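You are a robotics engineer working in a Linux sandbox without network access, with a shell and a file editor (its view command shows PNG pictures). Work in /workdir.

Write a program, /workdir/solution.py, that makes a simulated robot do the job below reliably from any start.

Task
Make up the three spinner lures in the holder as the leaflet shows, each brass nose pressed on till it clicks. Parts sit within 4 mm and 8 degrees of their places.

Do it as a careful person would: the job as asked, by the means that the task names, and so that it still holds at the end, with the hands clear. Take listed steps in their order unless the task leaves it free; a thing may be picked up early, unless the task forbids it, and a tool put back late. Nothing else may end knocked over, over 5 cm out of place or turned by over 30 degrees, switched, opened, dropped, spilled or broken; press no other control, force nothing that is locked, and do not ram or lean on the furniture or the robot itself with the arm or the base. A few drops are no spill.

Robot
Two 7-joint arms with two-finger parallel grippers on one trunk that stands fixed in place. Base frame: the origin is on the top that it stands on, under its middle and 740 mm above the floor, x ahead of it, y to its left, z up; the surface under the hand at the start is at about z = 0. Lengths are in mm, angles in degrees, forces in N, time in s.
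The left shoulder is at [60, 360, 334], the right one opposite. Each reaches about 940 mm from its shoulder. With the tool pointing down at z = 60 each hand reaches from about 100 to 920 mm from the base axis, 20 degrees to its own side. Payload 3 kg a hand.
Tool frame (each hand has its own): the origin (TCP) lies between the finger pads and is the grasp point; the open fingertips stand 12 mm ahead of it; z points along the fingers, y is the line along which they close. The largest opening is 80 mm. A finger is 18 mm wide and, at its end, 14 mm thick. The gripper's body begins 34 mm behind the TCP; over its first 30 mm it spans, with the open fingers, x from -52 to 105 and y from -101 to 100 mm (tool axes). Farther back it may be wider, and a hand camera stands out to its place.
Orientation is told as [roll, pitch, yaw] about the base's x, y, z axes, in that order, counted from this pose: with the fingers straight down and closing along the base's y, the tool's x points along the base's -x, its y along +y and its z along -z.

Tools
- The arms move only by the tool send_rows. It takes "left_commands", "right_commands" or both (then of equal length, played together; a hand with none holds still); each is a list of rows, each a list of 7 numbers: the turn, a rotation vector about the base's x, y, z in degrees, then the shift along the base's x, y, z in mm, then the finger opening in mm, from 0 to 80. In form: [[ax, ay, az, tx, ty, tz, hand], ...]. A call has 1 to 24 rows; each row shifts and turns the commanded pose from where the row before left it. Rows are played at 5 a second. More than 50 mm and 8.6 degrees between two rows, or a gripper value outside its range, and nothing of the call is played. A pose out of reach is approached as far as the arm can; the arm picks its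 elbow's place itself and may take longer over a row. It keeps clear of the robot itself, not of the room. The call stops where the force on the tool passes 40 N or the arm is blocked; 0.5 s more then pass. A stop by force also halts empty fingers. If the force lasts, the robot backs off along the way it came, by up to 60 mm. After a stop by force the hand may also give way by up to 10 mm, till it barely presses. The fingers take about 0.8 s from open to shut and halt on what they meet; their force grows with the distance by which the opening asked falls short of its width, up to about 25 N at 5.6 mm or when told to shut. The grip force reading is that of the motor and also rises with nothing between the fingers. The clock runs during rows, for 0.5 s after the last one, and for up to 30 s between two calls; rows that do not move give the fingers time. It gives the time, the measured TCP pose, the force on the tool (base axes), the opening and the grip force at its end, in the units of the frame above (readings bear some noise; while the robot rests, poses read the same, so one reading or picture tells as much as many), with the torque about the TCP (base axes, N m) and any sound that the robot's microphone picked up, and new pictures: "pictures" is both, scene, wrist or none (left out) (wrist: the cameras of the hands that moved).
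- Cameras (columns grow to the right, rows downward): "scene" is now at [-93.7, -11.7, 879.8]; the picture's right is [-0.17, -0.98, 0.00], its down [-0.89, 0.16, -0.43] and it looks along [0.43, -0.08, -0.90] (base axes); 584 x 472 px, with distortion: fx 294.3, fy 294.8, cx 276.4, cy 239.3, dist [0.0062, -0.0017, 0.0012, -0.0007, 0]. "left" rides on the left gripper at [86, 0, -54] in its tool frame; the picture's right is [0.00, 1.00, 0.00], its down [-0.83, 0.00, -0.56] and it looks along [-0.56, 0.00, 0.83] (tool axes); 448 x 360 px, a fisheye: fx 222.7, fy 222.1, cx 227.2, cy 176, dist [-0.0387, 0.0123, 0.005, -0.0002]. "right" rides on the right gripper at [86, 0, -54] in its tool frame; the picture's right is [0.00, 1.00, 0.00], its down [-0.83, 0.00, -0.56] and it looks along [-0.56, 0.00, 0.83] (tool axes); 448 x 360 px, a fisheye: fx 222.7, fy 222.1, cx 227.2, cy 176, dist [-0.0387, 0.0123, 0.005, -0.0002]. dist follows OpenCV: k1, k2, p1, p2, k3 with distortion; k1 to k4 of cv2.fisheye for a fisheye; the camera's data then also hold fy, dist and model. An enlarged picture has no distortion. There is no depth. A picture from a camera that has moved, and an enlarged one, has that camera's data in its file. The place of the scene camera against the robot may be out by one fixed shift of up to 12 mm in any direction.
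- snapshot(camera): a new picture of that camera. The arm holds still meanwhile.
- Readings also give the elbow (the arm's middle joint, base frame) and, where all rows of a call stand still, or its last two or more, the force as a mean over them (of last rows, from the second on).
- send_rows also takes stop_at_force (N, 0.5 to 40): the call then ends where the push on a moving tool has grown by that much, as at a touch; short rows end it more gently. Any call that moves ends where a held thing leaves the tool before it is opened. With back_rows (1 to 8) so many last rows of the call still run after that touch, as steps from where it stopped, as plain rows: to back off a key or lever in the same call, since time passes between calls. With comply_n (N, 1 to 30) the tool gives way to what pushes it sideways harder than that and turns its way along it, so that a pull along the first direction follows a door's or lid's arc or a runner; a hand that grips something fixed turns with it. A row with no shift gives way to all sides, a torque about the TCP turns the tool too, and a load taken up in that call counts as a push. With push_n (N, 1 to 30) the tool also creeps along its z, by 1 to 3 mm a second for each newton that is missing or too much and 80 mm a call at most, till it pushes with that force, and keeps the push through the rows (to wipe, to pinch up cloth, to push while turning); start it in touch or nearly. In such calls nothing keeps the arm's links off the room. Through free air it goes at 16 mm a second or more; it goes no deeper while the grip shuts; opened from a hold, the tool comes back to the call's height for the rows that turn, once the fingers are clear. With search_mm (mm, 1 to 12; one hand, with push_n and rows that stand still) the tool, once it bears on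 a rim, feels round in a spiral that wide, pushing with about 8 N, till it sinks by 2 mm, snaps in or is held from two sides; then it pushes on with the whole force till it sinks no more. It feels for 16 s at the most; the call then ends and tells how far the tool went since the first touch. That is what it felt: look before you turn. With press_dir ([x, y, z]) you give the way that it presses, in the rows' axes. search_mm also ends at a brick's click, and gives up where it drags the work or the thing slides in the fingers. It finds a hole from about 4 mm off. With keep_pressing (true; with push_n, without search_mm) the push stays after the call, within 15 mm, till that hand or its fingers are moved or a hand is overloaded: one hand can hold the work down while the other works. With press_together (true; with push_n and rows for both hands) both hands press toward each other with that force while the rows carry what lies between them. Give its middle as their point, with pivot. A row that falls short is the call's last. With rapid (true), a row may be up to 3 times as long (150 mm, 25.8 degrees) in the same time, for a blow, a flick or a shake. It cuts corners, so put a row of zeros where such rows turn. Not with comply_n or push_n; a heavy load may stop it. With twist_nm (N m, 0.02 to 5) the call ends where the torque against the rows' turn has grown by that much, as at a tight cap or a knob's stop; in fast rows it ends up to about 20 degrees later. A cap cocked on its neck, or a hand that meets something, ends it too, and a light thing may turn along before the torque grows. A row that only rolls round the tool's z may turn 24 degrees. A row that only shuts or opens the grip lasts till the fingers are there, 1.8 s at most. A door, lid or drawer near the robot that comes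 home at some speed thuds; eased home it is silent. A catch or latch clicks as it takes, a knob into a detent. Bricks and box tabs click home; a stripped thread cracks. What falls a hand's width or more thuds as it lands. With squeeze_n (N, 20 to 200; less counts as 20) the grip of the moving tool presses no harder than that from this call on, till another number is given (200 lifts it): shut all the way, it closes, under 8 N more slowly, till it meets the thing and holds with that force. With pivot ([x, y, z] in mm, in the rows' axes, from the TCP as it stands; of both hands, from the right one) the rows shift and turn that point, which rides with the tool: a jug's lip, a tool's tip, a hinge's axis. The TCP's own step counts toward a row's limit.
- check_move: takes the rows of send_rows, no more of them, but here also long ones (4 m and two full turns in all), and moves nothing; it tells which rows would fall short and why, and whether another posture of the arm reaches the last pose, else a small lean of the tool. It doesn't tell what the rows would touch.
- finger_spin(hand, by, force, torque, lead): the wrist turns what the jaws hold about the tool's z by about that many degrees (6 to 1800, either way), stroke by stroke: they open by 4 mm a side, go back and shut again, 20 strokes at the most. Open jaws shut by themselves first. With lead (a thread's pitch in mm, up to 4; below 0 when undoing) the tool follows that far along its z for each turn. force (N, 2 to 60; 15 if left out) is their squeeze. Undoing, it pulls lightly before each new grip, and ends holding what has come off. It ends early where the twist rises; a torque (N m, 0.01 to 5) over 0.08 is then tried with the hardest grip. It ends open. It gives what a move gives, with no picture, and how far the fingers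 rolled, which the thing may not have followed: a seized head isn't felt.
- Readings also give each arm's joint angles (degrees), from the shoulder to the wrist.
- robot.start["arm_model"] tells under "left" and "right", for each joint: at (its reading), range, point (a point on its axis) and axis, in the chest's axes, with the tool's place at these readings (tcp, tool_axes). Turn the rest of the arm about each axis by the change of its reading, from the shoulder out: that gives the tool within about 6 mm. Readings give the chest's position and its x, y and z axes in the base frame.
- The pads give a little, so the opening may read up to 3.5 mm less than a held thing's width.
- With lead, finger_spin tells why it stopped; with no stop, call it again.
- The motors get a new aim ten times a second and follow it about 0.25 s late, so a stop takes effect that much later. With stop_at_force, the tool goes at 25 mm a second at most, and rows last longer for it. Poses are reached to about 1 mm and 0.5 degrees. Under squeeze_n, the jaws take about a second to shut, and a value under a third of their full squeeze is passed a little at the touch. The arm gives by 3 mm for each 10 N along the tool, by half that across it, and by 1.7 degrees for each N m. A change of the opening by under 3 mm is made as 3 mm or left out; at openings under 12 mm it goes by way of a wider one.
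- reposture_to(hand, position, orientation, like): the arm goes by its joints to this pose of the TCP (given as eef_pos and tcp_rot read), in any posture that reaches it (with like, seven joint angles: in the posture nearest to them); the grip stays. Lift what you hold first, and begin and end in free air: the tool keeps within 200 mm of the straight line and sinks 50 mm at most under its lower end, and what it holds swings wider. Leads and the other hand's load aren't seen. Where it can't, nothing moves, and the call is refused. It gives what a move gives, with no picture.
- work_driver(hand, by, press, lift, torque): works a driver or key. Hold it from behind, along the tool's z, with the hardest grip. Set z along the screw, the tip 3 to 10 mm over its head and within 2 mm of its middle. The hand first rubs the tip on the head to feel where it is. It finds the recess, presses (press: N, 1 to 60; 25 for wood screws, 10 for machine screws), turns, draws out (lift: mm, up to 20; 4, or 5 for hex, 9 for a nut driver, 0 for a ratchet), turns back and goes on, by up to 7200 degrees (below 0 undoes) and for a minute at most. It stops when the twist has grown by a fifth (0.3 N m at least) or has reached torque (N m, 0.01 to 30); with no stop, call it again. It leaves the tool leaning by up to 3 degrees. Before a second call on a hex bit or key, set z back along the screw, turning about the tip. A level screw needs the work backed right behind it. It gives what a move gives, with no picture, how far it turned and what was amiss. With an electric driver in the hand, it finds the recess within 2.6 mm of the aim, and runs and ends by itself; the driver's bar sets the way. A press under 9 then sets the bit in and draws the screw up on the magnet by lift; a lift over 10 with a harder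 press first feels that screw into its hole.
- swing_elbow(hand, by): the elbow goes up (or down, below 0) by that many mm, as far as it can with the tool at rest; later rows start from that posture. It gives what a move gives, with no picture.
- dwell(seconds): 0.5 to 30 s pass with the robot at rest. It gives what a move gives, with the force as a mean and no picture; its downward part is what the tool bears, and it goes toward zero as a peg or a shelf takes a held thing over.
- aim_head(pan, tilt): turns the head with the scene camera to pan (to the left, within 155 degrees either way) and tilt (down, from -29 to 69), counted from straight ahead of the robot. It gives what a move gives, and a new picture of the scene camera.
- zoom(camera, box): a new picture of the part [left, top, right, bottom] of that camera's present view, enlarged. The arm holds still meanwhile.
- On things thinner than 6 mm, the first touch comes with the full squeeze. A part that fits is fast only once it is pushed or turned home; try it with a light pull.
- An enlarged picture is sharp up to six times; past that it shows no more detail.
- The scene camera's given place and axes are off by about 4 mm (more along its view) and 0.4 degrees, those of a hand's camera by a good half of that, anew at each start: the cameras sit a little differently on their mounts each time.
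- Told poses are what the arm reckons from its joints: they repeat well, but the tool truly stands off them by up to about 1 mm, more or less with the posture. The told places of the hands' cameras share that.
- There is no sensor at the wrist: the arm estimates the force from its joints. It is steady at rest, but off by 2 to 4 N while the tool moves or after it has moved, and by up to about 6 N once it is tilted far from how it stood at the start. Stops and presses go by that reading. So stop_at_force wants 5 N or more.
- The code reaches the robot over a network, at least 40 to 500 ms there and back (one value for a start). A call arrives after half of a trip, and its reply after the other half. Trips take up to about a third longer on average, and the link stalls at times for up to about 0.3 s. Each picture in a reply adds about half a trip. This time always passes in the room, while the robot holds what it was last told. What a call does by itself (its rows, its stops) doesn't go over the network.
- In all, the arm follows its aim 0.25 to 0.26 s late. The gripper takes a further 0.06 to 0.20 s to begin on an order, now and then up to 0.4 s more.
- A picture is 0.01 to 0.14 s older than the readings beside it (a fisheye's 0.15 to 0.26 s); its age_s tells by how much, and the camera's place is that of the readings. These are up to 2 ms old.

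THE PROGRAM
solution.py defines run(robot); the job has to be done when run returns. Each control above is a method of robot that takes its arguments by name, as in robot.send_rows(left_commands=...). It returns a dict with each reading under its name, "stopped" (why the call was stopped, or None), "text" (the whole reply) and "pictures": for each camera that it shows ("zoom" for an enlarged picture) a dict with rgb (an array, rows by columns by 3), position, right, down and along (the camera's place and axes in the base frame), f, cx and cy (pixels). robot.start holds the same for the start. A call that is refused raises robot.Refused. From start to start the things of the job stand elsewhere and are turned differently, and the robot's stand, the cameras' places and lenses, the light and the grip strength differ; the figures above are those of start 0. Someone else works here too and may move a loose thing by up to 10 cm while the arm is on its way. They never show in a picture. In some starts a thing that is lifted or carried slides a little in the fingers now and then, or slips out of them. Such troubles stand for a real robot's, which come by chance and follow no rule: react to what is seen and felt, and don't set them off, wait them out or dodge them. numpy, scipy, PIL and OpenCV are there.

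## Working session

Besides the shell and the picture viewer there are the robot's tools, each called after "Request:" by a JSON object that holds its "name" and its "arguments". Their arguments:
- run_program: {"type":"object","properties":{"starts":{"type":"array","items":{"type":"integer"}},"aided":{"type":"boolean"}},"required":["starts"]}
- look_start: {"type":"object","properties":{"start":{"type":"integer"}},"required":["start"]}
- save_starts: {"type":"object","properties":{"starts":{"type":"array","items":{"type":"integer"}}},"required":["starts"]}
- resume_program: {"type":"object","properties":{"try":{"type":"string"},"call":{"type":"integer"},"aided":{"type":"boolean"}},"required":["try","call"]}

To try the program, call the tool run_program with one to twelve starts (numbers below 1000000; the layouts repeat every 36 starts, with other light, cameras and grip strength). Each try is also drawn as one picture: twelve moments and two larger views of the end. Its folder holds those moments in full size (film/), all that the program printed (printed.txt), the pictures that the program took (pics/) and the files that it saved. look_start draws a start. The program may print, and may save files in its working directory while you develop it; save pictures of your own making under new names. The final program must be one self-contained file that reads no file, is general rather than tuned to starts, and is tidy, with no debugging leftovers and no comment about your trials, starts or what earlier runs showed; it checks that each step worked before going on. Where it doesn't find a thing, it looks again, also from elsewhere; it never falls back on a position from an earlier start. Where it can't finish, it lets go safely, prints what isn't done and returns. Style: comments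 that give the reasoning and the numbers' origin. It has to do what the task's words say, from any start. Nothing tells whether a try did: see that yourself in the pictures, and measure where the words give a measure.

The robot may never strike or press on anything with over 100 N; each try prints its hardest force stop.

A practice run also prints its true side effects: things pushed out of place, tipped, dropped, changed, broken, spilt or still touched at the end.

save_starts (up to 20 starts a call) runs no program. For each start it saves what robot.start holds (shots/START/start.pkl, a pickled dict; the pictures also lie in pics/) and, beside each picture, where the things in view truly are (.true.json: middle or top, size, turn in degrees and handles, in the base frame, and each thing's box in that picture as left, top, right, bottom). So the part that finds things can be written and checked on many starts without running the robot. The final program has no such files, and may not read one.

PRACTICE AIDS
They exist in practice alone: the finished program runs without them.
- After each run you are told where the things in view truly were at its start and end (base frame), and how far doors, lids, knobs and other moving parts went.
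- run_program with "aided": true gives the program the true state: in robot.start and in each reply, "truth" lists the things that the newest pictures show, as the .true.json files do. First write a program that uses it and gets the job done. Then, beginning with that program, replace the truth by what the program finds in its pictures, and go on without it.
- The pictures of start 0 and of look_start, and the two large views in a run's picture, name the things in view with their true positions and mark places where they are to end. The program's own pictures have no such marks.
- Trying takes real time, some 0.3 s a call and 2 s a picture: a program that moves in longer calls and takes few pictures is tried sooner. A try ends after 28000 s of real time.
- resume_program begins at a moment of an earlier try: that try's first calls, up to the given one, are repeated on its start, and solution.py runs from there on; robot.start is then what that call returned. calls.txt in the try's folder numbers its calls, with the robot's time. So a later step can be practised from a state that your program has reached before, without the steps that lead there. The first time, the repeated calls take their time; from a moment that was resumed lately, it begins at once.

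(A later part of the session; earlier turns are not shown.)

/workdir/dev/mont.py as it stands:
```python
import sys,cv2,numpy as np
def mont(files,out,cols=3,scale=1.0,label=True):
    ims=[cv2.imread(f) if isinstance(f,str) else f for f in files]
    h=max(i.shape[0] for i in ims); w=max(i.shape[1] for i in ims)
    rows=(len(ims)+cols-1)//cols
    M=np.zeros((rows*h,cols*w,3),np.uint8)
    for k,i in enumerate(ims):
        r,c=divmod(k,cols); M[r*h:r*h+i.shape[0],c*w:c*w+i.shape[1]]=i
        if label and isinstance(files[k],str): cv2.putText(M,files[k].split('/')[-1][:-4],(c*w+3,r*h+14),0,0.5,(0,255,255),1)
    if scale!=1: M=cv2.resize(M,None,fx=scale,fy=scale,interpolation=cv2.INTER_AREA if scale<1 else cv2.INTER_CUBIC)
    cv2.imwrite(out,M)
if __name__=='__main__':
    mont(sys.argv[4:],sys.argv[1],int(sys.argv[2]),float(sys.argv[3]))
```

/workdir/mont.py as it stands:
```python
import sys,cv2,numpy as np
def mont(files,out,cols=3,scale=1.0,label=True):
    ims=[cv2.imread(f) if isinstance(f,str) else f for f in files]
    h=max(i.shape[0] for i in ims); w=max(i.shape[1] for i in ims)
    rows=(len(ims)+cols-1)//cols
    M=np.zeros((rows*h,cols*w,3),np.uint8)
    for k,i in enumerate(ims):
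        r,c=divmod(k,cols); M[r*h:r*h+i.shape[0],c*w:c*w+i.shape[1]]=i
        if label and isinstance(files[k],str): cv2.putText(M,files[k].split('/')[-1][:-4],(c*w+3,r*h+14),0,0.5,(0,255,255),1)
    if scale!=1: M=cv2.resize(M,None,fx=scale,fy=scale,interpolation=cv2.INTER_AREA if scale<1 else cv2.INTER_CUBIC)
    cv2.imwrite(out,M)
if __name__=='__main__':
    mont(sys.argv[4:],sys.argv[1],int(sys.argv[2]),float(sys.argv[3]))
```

```bash
cd /workdir; cat src/d_arm.py src/e_fit.py
```

```text
# ---------------------------------------------------------------------------------------------
# The arms
# ---------------------------------------------------------------------------------------------

class Kinematics:
    """An arm's joints, from the robot's own model. All methods work on many postures at once."""

    def __init__(self, start, side):
        model = start["arm_model"][side]
        chest, origin = np.array(start["chest axes"]).T, np.array(start["chest position"])
        self.at, self.limits = np.array(model["at"]), np.array(model["range"])
        self.points = np.array(model["point"]) @ chest.T + origin
        self.axes = unit(np.array(model["axis"]) @ chest.T)
        self.tcp = chest @ model["tcp"] + origin
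        self.tool = chest @ np.array(model["tool_axes"]).T
        self.crosses = [np.cross(np.eye(3), axis) for axis in self.axes]

    def forward(self, postures):
        """Tool places and axes, and a point on each joint's axis with that axis."""
        rotation, shift = np.tile(np.eye(3), (len(postures), 1, 1)), np.zeros((len(postures), 3))
        points, axes = [], []
        for point, axis, cross, angle in zip(self.points, self.axes, self.crosses, np.radians(postures - self.at).T):
            points.append(rotation @ point + shift)
            axes.append(rotation @ axis)
            angle = angle[:, None, None]
            rotation = rotation @ (np.eye(3) + np.sin(angle) * cross + (1 - np.cos(angle)) * (cross @ cross))
            shift = points[-1] - rotation @ point
        return rotation @ self.tcp + shift, rotation @ self.tool, np.stack(points, 1), np.stack(axes, 1)

    def margins(self, postures):
        return np.minimum(postures - self.limits[:, 0], self.limits[:, 1] - postures)

    def refine(self, places, axes, postures):
        """Postures for the tool poses, from first guesses, and their strain (inf: out of reach).

        Damped least squares. The spare freedom keeps the joints off their limits and the elbow
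        upright, for there the robot's own solver follows straight rows without swinging it.
        """
        postures, lever, steps = np.array(postures, float), 300.0, 36
        for step in range(steps):
            place, tool, points, joint_axes = self.forward(postures)
            error = np.c_[places - place, lever * np.radians(turn_between(tool, axes))]
            miss = np.linalg.norm(error, axis=1)
            error *= (130 / np.maximum(miss, 130))[:, None]
            jacobian = np.concatenate([np.cross(joint_axes, place[:, None] - points), lever * joint_axes], axis=2)
            inverse = jacobian @ np.linalg.inv(np.swapaxes(jacobian, 1, 2) @ jacobian + 25 * np.eye(6))
            ease = 0.4 * np.sign(self.limits.mean(axis=1) - postures) * np.maximum(20 - self.margins(postures), 0)
            ease[:, 2:4] = postures[:, 2:4] * [-0.2, 0]
            ease *= step < steps - 6
            error -= np.radians(np.einsum("nj,njk->nk", ease, jacobian))
            postures += np.degrees(np.einsum("njk,nk->nj", inverse, error)) + ease
            postures = np.clip(postures, *self.limits.T)
        margins = self.margins(postures)
        strain = np.maximum(20 - margins, 0).sum(axis=1) + np.abs(postures) @ [0, 0, 0.3, 0, 0.04, 0, 0]
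        return postures, np.where((miss < 0.5) & (margins.min(axis=1) > 4), strain, np.inf)

    def solve(self, places, axes):
        """The least strained posture for each tool pose, and its strain."""
        places, axes, rolls = np.asarray(places), np.asarray(axes), (-160, -45, 70)
        guesses = np.repeat([[[0.0, 15, 0, 120, 0, 45, roll]] for roll in rolls], len(places), axis=1)
        guesses[..., 0] = self.axes[0, 2] * yaw_of((places - self.points[0]).T)
        postures, strain = self.refine(np.vstack([places] * len(rolls)), np.vstack([axes] * len(rolls)),
                                       guesses.reshape(-1, 7))
        best = strain.reshape(len(rolls), -1).argmin(axis=0) * len(places) + np.arange(len(places))
        return postures[best], strain[best]

    def link_clearance(self, obstacles, postures):
        """Clearance of the wrist and the outer half of the forearm."""
        _, _, points, axes = self.forward(postures)
        elbow, wrist, pitch_axis = points[:, 3], points[:, 5], axes[:, 5]
        balls = [wrist + 35 * pitch_axis, wrist - 35 * pitch_axis, 0.75 * wrist + 0.25 * elbow, (wrist + elbow) / 2]
        return clearance(obstacles, np.stack(balls, axis=1), 70.0)


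class Arm:
    """One arm with its hand and camera. It follows the commanded pose, as rows are relative to it."""

    def __init__(self, robot, side):
        self.robot, self.side = robot, side
        self.joints = Kinematics(robot.start, side)
        self.heard = []
        self.read(robot.start)
        self.aim, self.aim_axes, self.opening = self.place, self.axes, min(self.gap, 80.0)
        data = robot.start["pictures"].get(side) or robot.snapshot(camera=side)["pictures"][side]
        self.camera = Picture(data)
        self.mount = self.axes.T @ (self.camera.eye - self.place), self.axes.T @ self.camera.axes
        self.camera_error = np.zeros(6)

    def read(self, reply):
        side = self.side
        self.place = np.array(reply[f"{side}_eef_pos"], float)
        self.axes = Rotation.from_euler("xyz", reply[f"{side}_tcp_rot"], degrees=True).as_matrix() @ FINGERS_DOWN
        self.posture = np.array(reply[f"{side}_joint angles"], float)
        self.force = np.array(reply[f"{side}_contact_force"], float)
        self.gap = reply[f"{side}_finger_gap"]
        self.stopped = reply.get("stopped")
        if reply.get("heard"):
            self.heard.append(str(reply["heard"]))

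    def rows(self, rows, **options):
        self.read(self.robot.send_rows(**{f"{self.side}_commands": np.asarray(rows, float).tolist()}, **options))

    def move(self, place, axes=None, step=30.0, touch=None, loaded=False):
        """Go straight to a pose and let the arm settle. False if a touch of `touch` N came first.

        A `loaded` arm is pressing on something, so it is not expected to arrive.
        """
        place, axes = np.array(place, float), self.aim_axes if axes is None else axes
        shift, rotation = place - self.aim, turn_between(self.aim_axes, axes)
        count = int(max(np.linalg.norm(shift) / step, np.linalg.norm(rotation) / 8)) + 1
        rows = [[*rotation / count, *shift / count, self.opening]] * count + [[0] * 6 + [self.opening]] * 2
        for first in range(0, len(rows), 24):
            self.rows(rows[first:first + 24], **({"stop_at_force": touch} if touch else {}))
            if self.stopped:
                self.aim, self.aim_axes = self.place, self.axes
                if touch and "force" in self.stopped:
                    return False
                raise Setback(f"the {self.side} arm {self.stopped}")
        self.aim, self.aim_axes = place, axes
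        astray = np.linalg.norm(self.place - place) > 3 or np.linalg.norm(turn_between(self.axes, axes)) > 2.5
        if astray and not loaded:
            self.aim, self.aim_axes = self.place, self.axes
            raise Setback(f"the {self.side} arm fell short")
        return True

    def trim(self, place):
        """Take up the half millimetre by which friction in the joints leaves the tool off its aim."""
        for _ in range(2):
            if level_distance(self.place, place) > 0.25:
                self.move(self.aim + at_height(place - self.place, 0))

    def set_fingers(self, opening):
        self.opening = float(min(opening, 80))
        self.rows([[0] * 6 + [self.opening]] * 3)

    def travel(self, obstacles, goal, load=()):
        """Go by the joints to the posture `goal`, over or round the obstacles.

        `load` holds balls (x, y, z, radius) in the tool frame that stand for a carried thing.
        """
        ends = np.array([self.posture, goal])
        places, axes, _, _ = self.joints.forward(ends)
        routes = [list(ends)]
        for lift in (50, 130, 230):
            raised, strain = self.joints.refine(places + lift * UP, axes, ends)
            raised = [posture if np.isfinite(s) else end for posture, s, end in zip(raised, strain, ends)]
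            routes.append([ends[0], *raised, goal])
        # Last resort: draw the hand up high, and swing and turn it there.
        high = [np.array([end[0], -15, 0, 115, 0, 80, end[6]]) for end in ends]
        routes.append([ends[0], raised[0], *high, raised[1], goal])

        def room(stops):
            postures = np.vstack([np.linspace(a, b, int(np.abs(b - a).max() / 3) + 2) for a, b in zip(stops, stops[1:])])
            way, way_axes, _, _ = self.joints.forward(postures)
            return min(hand_clearance(obstacles, way, way_axes, self.gap, load).min(),
                       self.joints.link_clearance(obstacles, postures).min())

        wanted = min(ROOMY / 2, room([ends[0]] * 2) - 1, room([goal] * 2) - 1)
        route = next((stops for stops in routes if room(stops) >= wanted), None)
        if route is None:
            raise Setback(f"no clear way for the {self.side} arm")
        for a, b in zip(route, route[1:]):
            # Short stretches pin the robot's own path to the one that was checked.
            for posture in np.linspace(a, b, int(np.ceil((np.abs(b - a) / [35, 30, 40, 35, 70, 60, 110]).max())) + 1)[1:]:
                self.reposture(posture)

    def reposture(self, posture):
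        (place,), (axes,), _, _ = self.joints.forward(posture[None])
        angles = Rotation.from_matrix(axes @ FINGERS_DOWN).as_euler("xyz", degrees=True)
        try:
            self.read(self.robot.reposture_to(hand=self.side, position=place.tolist(), orientation=angles.tolist(),
                                              like=posture.tolist()))
        except self.robot.Refused as refusal:
            raise Setback(f"the {self.side} arm refused a move: {refusal}") from None
        if self.stopped or np.linalg.norm(self.place - place) > 3:
            self.aim, self.aim_axes = self.place, self.axes
            raise Setback(f"the {self.side} arm {self.stopped or 'fell short'}")
        self.aim, self.aim_axes = place, axes

    def look(self, place, reach):
        """An enlarged picture of what lies within `reach` of the place."""
        self.camera.eye, self.camera.axes = self.place + self.axes @ self.mount[0], self.axes @ self.mount[1]
        reply = self.robot.zoom(camera=self.side, box=self.camera.corrected(self.camera_error).box_round(place, reach))
        return Picture(reply["pictures"]["zoom"]).corrected(self.camera_error)


# ---------------------------------------------------------------------------------------------
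# Measuring things by their outlines
# ---------------------------------------------------------------------------------------------

def circle(radius, height, middle=(0, 0), sides=36):
    angles = np.linspace(0, 2 * np.pi, sides + 1)
    return np.c_[middle[0] + radius * np.cos(angles), middle[1] + radius * np.sin(angles), np.full(sides + 1, height)]


def lathed(*profile):
    """Points on a solid of revolution, from pairs of height and radius."""
    return np.vstack([circle(radius, height) for height, radius in profile])


def cuboid(length, width, height):
    return np.array(list(itertools.product((-length / 2, length / 2), (-width / 2, width / 2), (0, height))), float)


@dataclass(eq=False)
class Shape:
    """A thing's form in its own frame: z along its bore, from the middle of its underside."""
    name: str
    solids: list                              # point sets; the outline of each one's hull shows
    rims: list = field(default_factory=list)  # (closed line, normal of the face it lies on)
    spacing: float = 0.7                      # of the points taken along the outline

    def __post_init__(self):
        self.points = np.vstack(self.solids or [line for line, _ in self.rims])
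        core = self.solids[0] if self.solids else self.points
        self.middle = (core.min(axis=0) + core.max(axis=0)) / 2

    def edges(self, place, axes, picture):
        """Points on the edges that the camera sees of the thing, and the edges' directions."""
        lines, hulls = [], []
        for solid in self.solids:
            points = place + solid @ axes.T
            pixels = picture.project(points).astype(np.float32)
            corners = cv2.convexHull(pixels, returnPoints=False)[:, 0]
            lines.append(points[np.r_[corners, corners[0]]])
            hulls.append(pixels[corners])
        for line, normal in self.rims:
            points = place + line @ axes.T
            if (axes @ normal) @ unit(picture.eye - points[0]) > 0.12:
                lines.append(points)
        points, tangents = [], []
        for index, line in enumerate(lines):
            steps = np.diff(line, axis=0)
            sight = unit(line[0] - picture.eye)
            length = np.r_[0, np.cumsum(np.linalg.norm(np.cross(steps, sight), axis=1) + 1e-9)]
            marks = np.arange(self.spacing / 2, length[-1], self.spacing)
            step = np.searchsorted(length, marks) - 1
            dots = line[step] + steps[step] * ((marks - length[step]) / np.diff(length)[step])[:, None]
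            shown = np.ones(len(dots), bool)
            if index < len(hulls):
                # Where two solids overlap in the picture, their outlines are hidden or faint.
                pixels = picture.project(dots)
                for hull in hulls[:index] + hulls[index + 1:]:
                    sides, offsets = np.roll(hull, -1, axis=0) - hull, pixels[:, None] - hull
                    shown &= (sides[:, 0] * offsets[..., 1] - sides[:, 1] * offsets[..., 0] < 0).any(axis=1)
            points.append(dots[shown])
            tangents.append(unit(steps[step[shown]]))
        return np.vstack(points), np.vstack(tangents)


@dataclass(eq=False)
class Fit:
    """A shape at a pose, with the share of its edges that the pictures bear out."""
    shape: Shape
    place: np.ndarray
    axes: np.ndarray
    share: float = 0.0
    length: float = 0.0  # of the edges that ought to show

    @property
    def evidence(self):
        # Clutter alone bears out about a third of any outline.
        return (self.share - 0.35) * self.length

    @property
    def middle(self):
        return self.place + self.axes @ self.shape.middle

    @property
    def points(self):
        return self.place + self.shape.points @ self.axes.T

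    @property
    def tilt(self):
        return np.degrees(np.arccos(np.clip(self.axes[2, 2], -1, 1)))


def edge_map(picture, blur):
    """Thinned edges as (cos, sin) of twice their direction, blurred; 1 on a clear edge."""
    maps = picture.edge_maps
    if "thin" not in maps:
        # On a log scale a black bead stands out as well as a white one.
        smooth = cv2.GaussianBlur(np.log(picture.rgb.astype(np.float32) + 20), (0, 0), 1.3)
        dx, dy = (cv2.Sobel(smooth, cv2.CV_32F, *order, scale=0.45) for order in ((1, 0), (0, 1)))
        doubled = np.dstack([(dx * dx - dy * dy).sum(axis=2), 2 * (dx * dy).sum(axis=2)])
        power = np.linalg.norm(doubled, axis=2)
        angle = np.arctan2(doubled[..., 1], doubled[..., 0]) / 2
        rows, columns = np.indices(power.shape, np.float32)
        crest = np.ones(power.shape, bool)
        for way in (1, -1):
            crest &= power >= cv2.remap(power, columns + way * np.cos(angle), rows + way * np.sin(angle), cv2.INTER_LINEAR)
        # Steps of more than some 6 % count in full, the grain of the picture hardly at all.
        maps["thin"] = doubled * (crest / (power + 0.06 ** 2))[..., None]
    blur = round(max(blur, 0.8), 1)
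    if blur not in maps:
        wide = cv2.GaussianBlur(maps["thin"], (0, 0), blur) * np.float32(blur * np.sqrt(2 * np.pi))
        maps[blur] = wide / np.maximum(np.linalg.norm(wide, axis=2, keepdims=True), 1)
    return maps[blur]


def edge_directions(picture, points, tangents):
    """What edge_map would hold at the points if the edges were there."""
    u, v = unit(picture.project(points + 0.1 * tangents) - picture.project(points)).T
    return np.stack([v * v - u * u, -2 * u * v], axis=-1)


def edges_across(picture, points, tangents, offsets):
    """Directions across the edges, and how well the picture shows each edge at the offsets."""
    across = unit(np.cross(points - picture.eye, tangents))
    pixels = picture.project(points[:, None] + offsets[:, None] * across[:, None]).astype(np.float32)
    found = cv2.remap(edge_map(picture, 1.0), pixels[..., 0], pixels[..., 1], cv2.INTER_LINEAR)
    match = np.einsum("nok,nk->no", found, edge_directions(picture, points, tangents))
    # Only edges within some 25 degrees of the right direction count.
    return across, np.maximum(3 * match - 2 * np.linalg.norm(found, axis=2), 0)


def refine(start, pictures, shifts, turns, frame=np.eye(3), reach=1.2, hidden=None):
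    """Slide a fit onto the edges in the pictures.

    `shifts` and `turns` tell how far it may be expected to lie off `start`, along and about the
    axes of `frame`; `reach` how far off an edge may be. `hidden` picks out points that are covered.
    """
    shape, middle, axes = start.shape, start.middle, start.axes
    stiffness = 1 / np.maximum(np.r_[shifts, np.radians(turns)], 1e-4) ** 2
    change = np.zeros(6)
    for scale in np.r_[np.geomspace(reach, 0.15, 11), 0.15, 0.15]:
        normal, pull, shown = np.diag(stiffness), -stiffness * change, []
        for picture in pictures:
            points, tangents = shape.edges(middle - axes @ shape.middle, axes, picture)
            if hidden:
                free = ~hidden(points, picture)
                points, tangents = points[free], tangents[free]
            if len(points) == 0:
                continue
            pixel = 1 / picture.pixels_per_mm(middle)
            width = max(scale, 0.8 * pixel)
            offsets = np.arange(-int(2.5 * width / pixel + 1), int(2.5 * width / pixel + 1) + 1) * pixel
            across, found = edges_across(picture, points, tangents, offsets)
            found = found * np.exp(-0.5 * (offsets / width) ** 2)
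            total = found.sum(axis=1)
            # Neighbouring points share their errors, hence the wide 3 * width.
            weight = total / (total + 0.7) / (3 * width) ** 2
            jacobian = np.c_[across @ frame, np.cross(points - middle, across) @ frame]
            normal += jacobian.T @ (jacobian * weight[:, None])
            pull += jacobian.T @ (weight * (found @ offsets) / (total + 1e-6))
            shown.append(found.max(axis=1))
        step = 1.5 * np.linalg.solve(normal, pull) if scale > 0.16 else np.linalg.solve(normal, pull)
        change += step
        middle, axes = middle + frame @ step[:3], turn(np.degrees(frame @ step[3:])) @ axes
    shown = np.concatenate(shown or [[0.0]])
    return Fit(shape, middle - axes @ shape.middle, axes, float(np.minimum(shown / 0.6, 1).mean()), len(shown) * shape.spacing)


def scan(guesses, pictures, shifts, blur=0.8, hidden=None):
    """Each guess moved by that one of the shifts at which its edges match best, best first."""
    results, views = [], []
    centre = guesses[0].middle
    for picture in pictures:
        per_mm = picture.pixels_per_mm(centre)
        shrink = min(1.0, 1.6 / (blur * per_mm))
        small = cv2.resize(edge_map(picture, blur * per_mm), None, fx=shrink, fy=shrink, interpolation=cv2.INTER_AREA)
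        moves = np.round((picture.project(centre + shifts) - picture.project(centre)) * shrink).astype(int)
        views.append((picture, shrink, small, moves))
    for guess in guesses:
        scores, count = np.zeros(len(shifts)), 0
        for picture, shrink, small, moves in views:
            points, tangents = guess.shape.edges(guess.place, guess.axes, picture)
            if hidden:
                free = ~hidden(points, picture)
                points, tangents = points[free], tangents[free]
            if len(points) == 0:
                continue
            pixels = np.round((picture.project(points) + 0.5) * shrink - 0.5).astype(int)
            corner = pixels.min(axis=0)
            template = np.zeros((*(np.ptp(pixels, axis=0) + 1)[::-1], 2), np.float32)
            np.add.at(template, tuple((pixels - corner).T[::-1]), edge_directions(picture, points, tangents))
            left, top = corner + moves.min(axis=0)
            size = np.ptp(moves, axis=0) + template.shape[1::-1]
            window = cv2.warpAffine(small, np.float32([[1, 0, -left], [0, 1, -top]]), tuple(map(int, size)), flags=cv2.INTER_NEAREST)
            scores += cv2.matchTemplate(window, template, cv2.TM_CCORR)[tuple((moves - moves.min(axis=0)).T[::-1])]
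            count += len(points)
        best = scores.argmax()
        results.append(Fit(guess.shape, guess.place + shifts[best], guess.axes, scores[best] / max(count, 1), count * guess.shape.spacing))
    return sorted(results, key=lambda fit: -fit.evidence)


def lattice(reach, step, heights=(0,)):
    """Shifts that cover a disc at each of the heights."""
    ticks = np.arange(-int(reach / step), int(reach / step) + 1) * step
    grid = np.stack(np.meshgrid(ticks, ticks, heights), axis=-1).reshape(-1, 3).astype(float)
    return grid[np.hypot(grid[:, 0], grid[:, 1]) <= reach]
```

```bash
cd /workdir; cat src/f_things.py src/g_bench.py; cat dev/d1.py
```

```text
# ---------------------------------------------------------------------------------------------
# The things of the job. Their sizes were measured in close-up pictures of the hand cameras.
# ---------------------------------------------------------------------------------------------

BORE = 1.85


def end_rims(height, *radii):
    return [(circle(radius, z), way * UP) for radius in radii for z, way in ((0, -1), (height, 1))]


def bead(name, diameter, height):
    barrel = [(0.0, 0.66), (0.03, 0.74), (0.14, 0.88), (0.3, 0.97), (0.5, 1.0)]
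    barrel += [(1 - h, r) for h, r in barrel]
    return Shape(name, [lathed(*[(h * height, r * diameter / 2) for h, r in barrel])], end_rims(height, BORE))


def blade(way):
    outline = [(5, 2.0), (12, 4.6), (17, 4.8), (22, 2.0)]
    pitch = np.radians(30)
    return np.array([(way * along, way * side * half * np.cos(pitch) - way * skin * np.sin(pitch),
                      5 + side * half * np.sin(pitch) + skin * np.cos(pitch))
                     for along, half in outline for side in (-1, 1) for skin in (-0.4, 0.4)])


BIG_BEAD = bead("big bead", 16, 14)
SMALL_BEAD = bead("small bead", 13, 11)
PROPELLER = Shape("propeller", [lathed((0, 5.5), (10, 5.5)), blade(1), blade(-1)], end_rims(10, BORE))
NOSE = Shape("nose", [lathed((0, 7), (14.5, 7), (17.5, 5.5), (20.5, 2.3))], [(circle(2.8, 0), -UP)])
BODY = Shape("body", [lathed((0, 6.5), (1, 7), (32, 7), (40, 4.5)), lathed((40, 1), (87, 1), (90, 0.3))])


def slab(name, length, width, height, rims=()):
    top = cuboid(length, width, height)[[1, 3, 7, 5, 1]]
    return Shape(name, [cuboid(length, width, height)], [(top, UP), *rims], spacing=2.0)


HOLDER_TOP, HOLE_PITCH, HOLE_RADIUS = 24.0, 60.0, 7.4
HOLE = Shape("hole", [], [(circle(HOLE_RADIUS, 0), UP)], spacing=1.0)
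HOLDER = slab("holder", 156, 48, HOLDER_TOP, [(circle(HOLE_RADIUS, HOLDER_TOP, (k * HOLE_PITCH, 0)), UP) for k in (-1, 0, 1)])
BOARD = slab("board", 184, 124, 12)
RACK = slab("rack", 160, 44, 18)


# ---------------------------------------------------------------------------------------------
# The bench
# ---------------------------------------------------------------------------------------------

def best_rectangle(image, length, width, yaws):
    """Column, row and turn of the rectangle (in pixels) that stands out most from its border."""
    reach = int(np.hypot(length, width) / 2) + 8
    x, y = np.meshgrid(*[np.arange(-reach, reach + 1.0)] * 2)
    best = []
    for yaw in yaws:
        edge = beside(block((0, 0), yaw, length, width, 0), np.dstack([x, y]))
        inner, border = edge < 0, (edge > 0) & (edge < 6)
        scores = cv2.filter2D(image, -1, (inner / inner.sum() - border / border.sum()).astype(np.float32))
        _, score, _, (column, row) = cv2.minMaxLoc(scores)
        best.append((score, column, row, yaw))
    return max(best)


def shadow(obstacle, eye, z):
    """Points that span what an obstacle hides from a camera, on the level z."""
    x, y, cos, sin, half_length, half_width, rounding, top = obstacle
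    corners = cuboid(2 * half_length, 2 * half_width, min(top, 0.7 * eye[2])) @ [[cos, sin, 0], [-sin, cos, 0], [0, 0, 1]]
    corners = (corners[:, None] + circle(rounding + 2, 0, (x, y), sides=12)).reshape(-1, 3)
    return eye + (corners - eye) * (eye[2] - z) / (eye[2] - corners[:, 2:])


class Bench:
    """Where the large things stand. `inward` points at the wall, `along` runs beside it."""

    def __init__(self, robot):
        self.robot = robot
        # The robot stands on the bench at 45 degrees to the wall, its head turned to the work.
        self.side = 1 if robot.start["head pan, tilt"][0] < 0 else -1
        self.inward, self.along = heading(45 * self.side), heading(-45 * self.side)
        self.camera_error = np.zeros(6)
        self.tiles, self.boards, self.holder, self.rack, self.leaflet = [], [], None, None, None

    def spot(self, inward, along, z=0.0):
        return np.multiply.outer(inward, self.inward) + np.multiply.outer(along, self.along) + z * UP

    def photograph(self):
        """Cover the reach of both arms with enlarged pictures of the head camera."""
        whole = Picture(self.robot.aim_head(pan=-30 * self.side, tilt=62)["pictures"]["scene"])
        boxes = [whole.box_round(self.spot(inward, along), 175) for inward in (-20, 260) for along in (20, 280, 540, 800)]
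        self.tiles = [Picture(self.robot.zoom(camera="scene", box=box)["pictures"]["zoom"]) for box in boxes]

    @property
    def pictures(self):
        return [tile.corrected(self.camera_error) for tile in self.tiles]

    def top_view(self, pictures, pitch, z, obstacles=()):
        """The pictures joined into a view from above, with the grey of the bench as 1 in each colour.

        Returns the view, where it is known, and the places of its pixels. What the obstacles hide
        is left out.
        """
        points = self.spot(*np.meshgrid(np.arange(-240, 500, pitch), np.arange(-130, 980, pitch), indexing="ij"), z)
        view, known = np.ones(points.shape, np.float32), np.zeros(points.shape[:2], bool)
        for picture in pictures:
            colours, inside = picture.sample(points)
            colours, inside = colours + np.float32(8), inside.astype(np.uint8)
            for obstacle in obstacles:
                hidden = (shadow(obstacle, picture.eye, z) - points[0, 0]) @ np.c_[self.along, self.inward] / pitch
                cv2.fillConvexPoly(inside, cv2.convexHull(np.round(hidden).astype(np.int32)), 0)
            shared, new = (inside > 0) & known, (inside > 0) & ~known
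            if new.any():
                # Each picture has an exposure of its own.
                ratios = view[shared] / colours[shared] if shared.sum() > 100 else 1 / colours[new]
                view[new] = colours[new] * np.median(ratios, axis=0)
                known |= new
        if known.any():
            view[known] /= np.median(view[known], axis=0)
        return view, known, points

    def map(self):
        """Find the leaflet, the holder, the two boards and the rack."""
        pitch = 2.0
        view, _, points = self.top_view(self.pictures, pitch, 6)
        inward = points @ self.inward
        light = cv2.blur(view.min(axis=2), (3, 3))
        wood = (view[..., 0] > 1.5 * view[..., 2]).astype(np.float32)

        count, labels, stats, _ = cv2.connectedComponentsWithStats(((light > 1.3) & (inward > 200)).astype(np.uint8))
        paper = labels == 1 + np.argmax(stats[1:, cv2.CC_STAT_AREA]) if count > 1 else labels < 0
        if paper.sum() * pitch ** 2 < 8000:
            raise Setback("the leaflet is not to be seen")
        # Its foot is the longest side of its outline that faces the robot.
        hull = cv2.approxPolyDP(cv2.convexHull(cv2.findNonZero(paper.astype(np.uint8))), 2, True)[:, 0]
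        sides = [(a, b) for a, b in zip(hull, np.roll(hull, -1, axis=0)) if b[0] > a[0]]
        a, b = (points[row, column] for column, row in max(sides, key=lambda ends: ends[1][0] - ends[0][0]))
        self.leaflet = at_height((a + b) / 2, 0), unit(b - a)
        behind = (points - self.leaflet[0]) @ self.behind_leaflet > -6

        def find(shape, image, yaws):
            length, width, _ = np.ptp(shape.points, axis=0)
            score, column, row, yaw = best_rectangle(image, length / pitch, width / pitch, yaws)
            if score < 0.15:
                raise Setback(f"the {shape.name} is not to be seen")
            direction = np.cos(np.radians(yaw)) * self.along + np.sin(np.radians(yaw)) * self.inward
            fit = self.measure(Fit(shape, at_height(points[row, column], 0), turn(yaw_of(direction) * UP)))
            image[beside(self.outline(fit), points) < 4] = image.min()
            return fit

        if self.holder is None:
            self.holder = find(HOLDER, np.where(behind | (inward < -40), 1, np.clip(light, 1, 1.6)), range(-6, 7, 3))
        wood[behind] = 0
        self.boards = [find(BOARD, wood, range(-90, 90, 3)) for _ in range(2)]
        self.rack = find(RACK, wood, range(-90, 90, 3))

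    def measure(self, guess):
        """Fit a thing that stands flat on the bench in the head camera's pictures."""
        pictures = sorted(self.pictures, key=lambda p: np.abs(p.project(guess.middle) - np.array(p.rgb.shape[1::-1]) / 2).max())[:2]
        guesses = [replace(guess, axes=turn(yaw * UP) @ guess.axes) for yaw in (-3, -1.5, 0, 1.5, 3)]
        return refine(scan(guesses, pictures, lattice(18, 1), blur=1.5)[0], pictures, (3, 3, 0), (0, 0, 2))

    @property
    def behind_leaflet(self):
        return self.side * np.cross(UP, self.leaflet[1])

    @staticmethod
    def outline(fit):
        return block(fit.place, yaw_of(fit.axes[:, 0]), *np.ptp(fit.shape.points, axis=0))

    def robot_parts(self):
        """The wall, the head's mast with its foot, and the arms' bases."""
        return [block(self.spot(1050, 0), yaw_of(self.inward), 1000, 4000, 2000),
                post((0, 0), 55, 30), block((-15, 0), 0, 160, 48, 130, 5), block((-160, 0), 0, 240, 140, 130),
                post((60, 360), 95, 700), post((60, -360), 95, 700)]

    def tall_things(self):
        """All that stands up from the bench, but for the boards."""
        if self.leaflet is None:
            # Not mapped yet: keep above the leaflet's height everywhere.
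            return self.robot_parts() + [block(self.spot(250, 450), yaw_of(self.along), 1000, 700, 270)]
        things = self.robot_parts() + [self.outline(self.holder), self.outline(self.rack)]
        yaw = yaw_of(self.holder.axes[:, 0])
        for x in (-30, 30):
            # The holder's four lugs, with their bolts.
            things.append(block(self.holder.place + x * self.holder.axes[:, 0], yaw, 24, 92, 4))
            things += [post(self.holder.place + self.holder.axes @ [x, y, 0], 6.5, 9) for y in (-35, 35)]
        # The leaflet is a tent 420 wide, 193 deep and 265 high.
        foot, direction = self.leaflet
        for z in np.arange(0, 265, 26.5):
            things.append(block(foot + 96 * self.behind_leaflet, yaw_of(direction), 430, 197 - z * 193 / 265, z + 26.5))
        return things

    def obstacles(self):
        # The mast leans back from its foot, so it hides less of the bench than this post would.
        things = self.tall_things() + [post((0, 0), 35, 1200)]
        for board in self.boards:
            things.append(self.outline(board))
            things += [post(board.place + board.axes @ [x, y, 0], 2, 18) for x in (-62, 0, 62) for y in (-36, 36)]
        return things

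    def blobs(self, pictures):
        """Places where something the size of a part stands out, the plainest first."""
        pitch = 1.5
        view, known, points = self.top_view(pictures, pitch, 8, self.tall_things())
        tone = np.log(cv2.GaussianBlur(view, (0, 0), 0.5))
        # What is hidden is taken for bare bench, as bright as the bench near by.
        bare = (known & (np.abs(tone[..., 0] - tone[..., 2]) < 0.15)).astype(np.float32)
        near = cv2.blur(tone * bare[..., None], (61, 61)) / (cv2.blur(bare, (61, 61))[..., None] + 1e-3)
        tone = np.where(known[..., None], tone, near)
        # Channels: brightness, and two of hue, which no shadow changes.
        tone = cv2.transform(tone, np.array([[0.6, 0.6, 0.6], [1.4, 0, -1.4], [0.8, -1.6, 0.8]]))
        # A part differs from what lies round it in every direction; the edge of a board does not.
        yaws = [*range(0, 360, 20), *(yaw_of(board.axes[:, 0]) + k for board in self.boards for k in (0, 90, 180, 270))]
        contrast = np.full(known.shape, 0.6, np.float32)
        for yaw in yaws:
            differences = []
            for distance in (17, 30):
                column, row = distance / pitch * heading(yaw) @ np.c_[self.along, self.inward]
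                step = tone - cv2.warpAffine(tone, np.float32([[1, 0, -column], [0, 1, -row]]), known.shape[::-1],
                                             borderMode=cv2.BORDER_REPLICATE)
                # Shadows take away up to about a quarter of the light.
                step[..., 0] = np.maximum(np.maximum(step[..., 0], 0), -0.7 * step[..., 0] - 0.25)
                differences.append(np.sqrt(cv2.transform(step ** 2, np.ones((1, 3)))))
            contrast = np.minimum(contrast, np.maximum(*differences))
        strength = cv2.GaussianBlur(np.maximum(contrast - 0.07, 0) * known, (0, 0), 4.5 / pitch)
        peaks = (strength == cv2.dilate(strength, np.ones((11, 11)))) & (strength > 0.05)
        return sorted(zip(strength[peaks], points[peaks]), key=lambda peak: -peak[0])


import pickle, json
np.set_printoptions(precision=1,suppress=True,linewidth=160)
def run(robot):
    sg=1 if robot.start['head pan, tilt'][0]<0 else -1
    N,W=heading(45*sg),heading(-45*sg)
    near,far=[Arm(robot,s) for s in (('right','left') if sg>0 else ('left','right'))]
    obs=[block(N*1040,45*sg,1000,4000,2000),post((0,0),70,1200),block(N*300+W*500,-45*sg,900,500,270)]
    for arm,q in ((far,[32,-42,0,135,0,87,0]),(near,[-60,-10,0,125,0,65,0])):
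        arm.move(at_height(arm.place,400),step=45)
        arm.travel(obs,np.array(q,float)); print(arm.side,arm.place,arm.posture)
    r=robot.aim_head(pan=-30*sg,tilt=62); cam=Picture(r['pictures']['scene']); T={}
    tiles=[]
    for a in (-20,250):
        for b in (20,270,520,770):
            r=robot.zoom(camera='scene',box=cam.box_round(N*a+W*b,165)); tiles.append(r['pictures']['zoom'])
            for t in r['truth']: T[(t['name'],tuple(t['centre']))]=t
    pickle.dump(dict(sg=sg,tiles=tiles,truth=list(T.values()),start={k:v for k,v in robot.start.items() if k!='pictures'}),open('survey.pkl','wb'))
    print(len(T),r.get('t'))
```

View /workdir/start0/pics/000_scene.png

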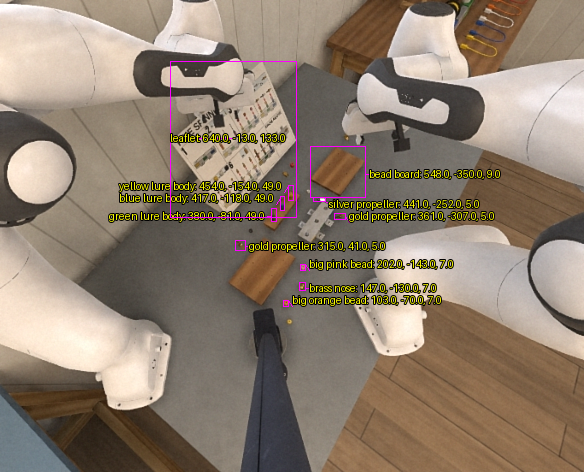

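```bash
cd /workdir; cat dev/ov.py dev/s2.py dev/f1.py; ls runs/009_start0 runs/009_start0/pics | head -60; cat shots/0/pics/*scene*.true.json | head -c 2500
```

```text
def overlay(pic,fits,scale=1,col=(255,0,255)):
    im=cv2.resize(pic.rgb[:,:,::-1],None,fx=scale,fy=scale,interpolation=cv2.INTER_CUBIC).copy()
    for f in fits:
        P,_=f.shape.edges(f.place,f.axes,pic)
        for u in (pic.project(P)+.5)*scale-.5:
            if abs(u).max()<5000: cv2.circle(im,(int(u[0]*16),int(u[1]*16)),12,col,-1,cv2.LINE_AA,4)
    return im
def loadpic(f):
    import json
    d=json.load(open(f[:-4]+'.json')); d['rgb']=cv2.imread(f)[:,:,::-1]; return Picture(d)
def crop(im,pic,X,r,scale,out=440):
    u=pic.project(X)*scale; h=r*pic.pixels_per_mm(X)*scale
    M=np.float32([[out/2/h,0,out/2-u[0]*out/2/h],[0,out/2/h,out/2-u[1]*out/2/h]]); return cv2.warpAffine(im,M,(out,out),flags=cv2.INTER_AREA)
import pickle,sys,glob,time
from mont import mont
np.set_printoptions(precision=2,suppress=True,linewidth=170)
exec(open('/tmp/core.py').read()); exec(open('dev/ov.py').read())
import json
class Fake: pass
def load(d):
    r=Fake()
    if glob.glob(d+'/survey.pkl'):
        s=pickle.load(open(d+'/survey.pkl','rb')); r.start={'head pan, tilt':[-s['sg'],0]}; tiles=[Picture(t) for t in s['tiles']]; T=s.get('truth',[])
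    else:
        tiles=[loadpic(f) for f in sorted(glob.glob(d+'/pics/*zoom.png'))[1:]]; T=json.load(open(d+'/truth.json')); r.start={'head pan, tilt':[tiles[0].axes[1,2],0]}
    b=Bench(r); b.tiles=tiles; return b,T
def draw(b,marks,T=()):
    im=np.clip(b.top_view(b.pictures,1.4,8)[0]*120,0,255).astype(np.uint8)[::-1,:,::-1].copy()
    px=lambda X:(int((X@b.along+130)/1.4),int((499-X@b.inward)/1.4))
    eye=b.pictures[0].eye; fl=lambda X:X+(eye-X)*(8-X[2])/(eye[2]-X[2])
    for f in [b.holder,b.rack,*b.boards]:
        L=f.place+f.shape.rims[0][0]@f.axes.T; cv2.polylines(im,[np.array([px(fl(x)) for x in L])],True,(255,0,255),1)
    cv2.line(im,px(b.leaflet[0]-210*b.leaflet[1]),px(b.leaflet[0]+210*b.leaflet[1]),(255,0,255),1)
    for s,X in marks:
        cv2.circle(im,px(X),14,(0,255,0) if s>.1 else (0,0,255),1); cv2.putText(im,'%d'%(s*100),(px(X)[0]+14,px(X)[1]),0,.45,(255,255,255),1)
    return im[70:460,60:720]
def merged(b):
    out=[]
    for s,X in sorted([x for p in b.pictures for x in b.blobs(p)],key=lambda x:-x[0]):
        if all(level_distance(X,Y)>16 for _,Y in out): out.append((s,X))
    return out
if __name__=='__main__':
  ims=[]
  for d in sys.argv[1:]:
    b,T=load(d); t=time.time(); b.map(); t1=time.time()-t; m=b.blobs(b.pictures)
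    print(d,round(t1,1),round(time.time()-t,1),[round(f.share,2) for f in [b.holder,b.rack,*b.boards]],len(m))
    ims.append(draw(b,m))
  mont(ims,'v/m.png',2,1)
exec(open('/tmp/core.py').read()); exec(open('dev/ov.py').read())
ims=[]
def go(f,shape,place,axes,r,reach=6,turns=(10,10,10),fr=None):
    p=loadpic('runs/'+f+'_zoom.png'); t=time.time()
    sight=unit(np.array(place)-p.eye); a=unit(np.cross(sight,[.3,.2,1])); b=np.cross(sight,a)
    sh=lattice(reach,.7); sh=sh[:,:1]*a+sh[:,1:2]*b
    g=scan([Fit(shape,np.array(place,float),A) for A in axes],[p],sh)[0]; t1=time.time()-t
    fit=refine(g,[p],(3,3,3),turns); print(f,shape.name,round(g.share,2),round(fit.share,2),fit.place,fit.tilt,t1,time.time()-t)
    ims.append(crop(overlay(p,[fit],3),p,fit.middle,r,3))
I=[np.eye(3)]
go('014_start0/pics/177',NOSE,[303.5,-177,82],I,17)
go('014_start0/pics/177',SMALL_BEAD,[303.5,-177,70],I,10)
go('013_start0/pics/171',PROPELLER,[303.5,-177,60],[turn(UP*y) for y in range(0,180,6)],25)
go('014_start0/pics/177',PROPELLER,[303.5,-177,60],[turn(UP*y) for y in range(0,180,6)],25)
go('005_start0/pics/006',PROPELLER,[361,-307,0],[turn(UP*y) for y in range(0,180,6)],27)
go('005_start0/pics/009',PROPELLER,[361,-307,0],[turn(UP*y) for y in range(0,180,6)],27)
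go('009_start0/pics/077',BIG_BEAD,[602,-190,0],I,12)
go('014_start0/pics/146',NOSE,[708,-427,7],[turn(UP*179)@turn([0,90,0])],17)
go('008_start0/pics/030',BODY,[380,-81,4],I,40)
mont(ims,'v/m.png',3,1)
runs/009_start0:
calls.txt
film
film.png
pics
printed.txt
solution.py

runs/009_start0/pics:
061_right.json
061_right.png
073_right.json
073_right.png
077_zoom.json
077_zoom.png
079_zoom.json
079_zoom.png
082_zoom.json
082_zoom.png
084_zoom.json
084_zoom.png
088_zoom.json
088_zoom.png
090_zoom.json
090_zoom.png
094_right.json
094_right.png
095_zoom.json
095_zoom.png
099_zoom.json
099_zoom.png
101_zoom.json
101_zoom.png
104_zoom.json
104_zoom.png
106_zoom.json
106_zoom.png
109_zoom.json
109_zoom.png
112_zoom.json
112_zoom.png
116_right.json
116_right.png
117_zoom.json
117_zoom.png
121_zoom.json
121_zoom.png
123_zoom.json
123_zoom.png
125_zoom.json
125_zoom.png
127_zoom.json
127_zoom.png
131_zoom.json
131_zoom.png
133_zoom.json
133_zoom.png
137_right.json
137_right.png
138_zoom.json
{"time_s": 0.0, "things": [{"name": "yellow lure body", "centre": [454.0, -154.0, 49.0], "size": [14.0, 14.0, 90.0], "yaw": -44.0, "tilt": 0, "foot_top_z": [4.0, 94.0], "box": [288, 185, 293, 200]}, {"name": "big red bead", "centre": [602.0, -190.0, 7.0], "size": [16.0, 16.0, 14.0], "yaw": 43.0, "tilt": 0, "foot_top_z": [0.0, 14.0]}, {"name": "gold propeller", "centre": [315.0, 41.0, 5.0], "size": [44.0, 11.0, 10.0], "yaw": 32.0, "tilt": 0, "foot_top_z": [0.0, 10.0], "box": [235, 240, 245, 250]}, {"name": "small black bead", "centre": [359.0, -1.0, 6.0], "size": [13.0, 13.0, 11.0], "yaw": 41.0, "tilt": 0, "foot_top_z": [0.0, 11.0]}, {"name": "green lure body", "centre": [380.0, -81.0, 49.0], "size": [14.0, 14.0, 90.0], "yaw": -44.0, "tilt": 0, "foot_top_z": [4.0, 94.0], "box": [271, 208, 276, 221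]}, {"name": "big orange bead", "centre": [103.0, -70.0, 7.0], "size": [16.0, 16.0, 14.0], "yaw": 78.0, "tilt": 0, "foot_top_z": [0.0, 14.0], "box": [283, 300, 288, 306]}, {"name": "silver propeller", "centre": [441.0, -252.0, 5.0], "size": [44.0, 11.0, 10.0], "yaw": -116.0, "tilt": 0, "foot_top_z": [0.0, 10.0], "box": [313, 197, 325, 201]}, {"name": "small white bead", "centre": [477.0, -222.0, 6.0], "size": [13.0, 13.0, 11.0], "yaw": 151.0, "tilt": 0, "foot_top_z": [0.0, 11.0]}, {"name": "blue lure body", "centre": [417.0, -118.0, 49.0], "size": [14.0, 14.0, 90.0], "yaw": -44.0, "tilt": 0, "foot_top_z": [4.0, 94.0], "box": [280, 196, 284, 210]}, {"name": "big pink bead", "centre": [202.0, -143.0, 7.0], "size": [16.0, 16.0, 14.0], "yaw": -101.0, "tilt": 0, "foot_top_z": [0.0, 14.0], "box": [300, 264, 305, 270]}, {"name": "gold propeller", "centre": [361.0, -307.0, 5.0], "size": [44.0, 11.0, 10.0], "yaw": 105.0, "tilt": 0, "foot_top_z": [0.0, 10.0], "box": [334, 213, 345, 219]}, {"name": "brass nose", "centre": [569.0, -155.0, 7.0], "size": [14.0, 14.0, 27.0], "yaw": 32.0, "tilt": 90, "foot_top_z": [0.0, 14.0]}, {"name": "brass nose", "centre": [147.0, -130.0, 7.0], "size": [14.0, 14.0, 27.0], "yaw": -33.0, "tilt": 90, "foot_top_z": [0.0, 14.0], "box": [299, 282, 305, 290]}, {"name": "brass nose", "centre": [695.0, -427.0, 7.0], "size": [14.0, 14.0, 27.0], "yaw": 179.0, "tilt": 90, "foot_top_z": [0.0, 14.0]}, {"name": "leaflet", "centre": [640.0, -13.0, 133.0], "size": [420.0, 193.0, 265.0], "yaw": -45.0, "tilt": 0, "foot_top_z": [0.0, 265.0], "box": [170, 61, 296, 217]}, {"name": "bead board", "centre": [548.0, -350.0, 9.0], "size": [184.0, 124.0, 18.0], "yaw": -4
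```

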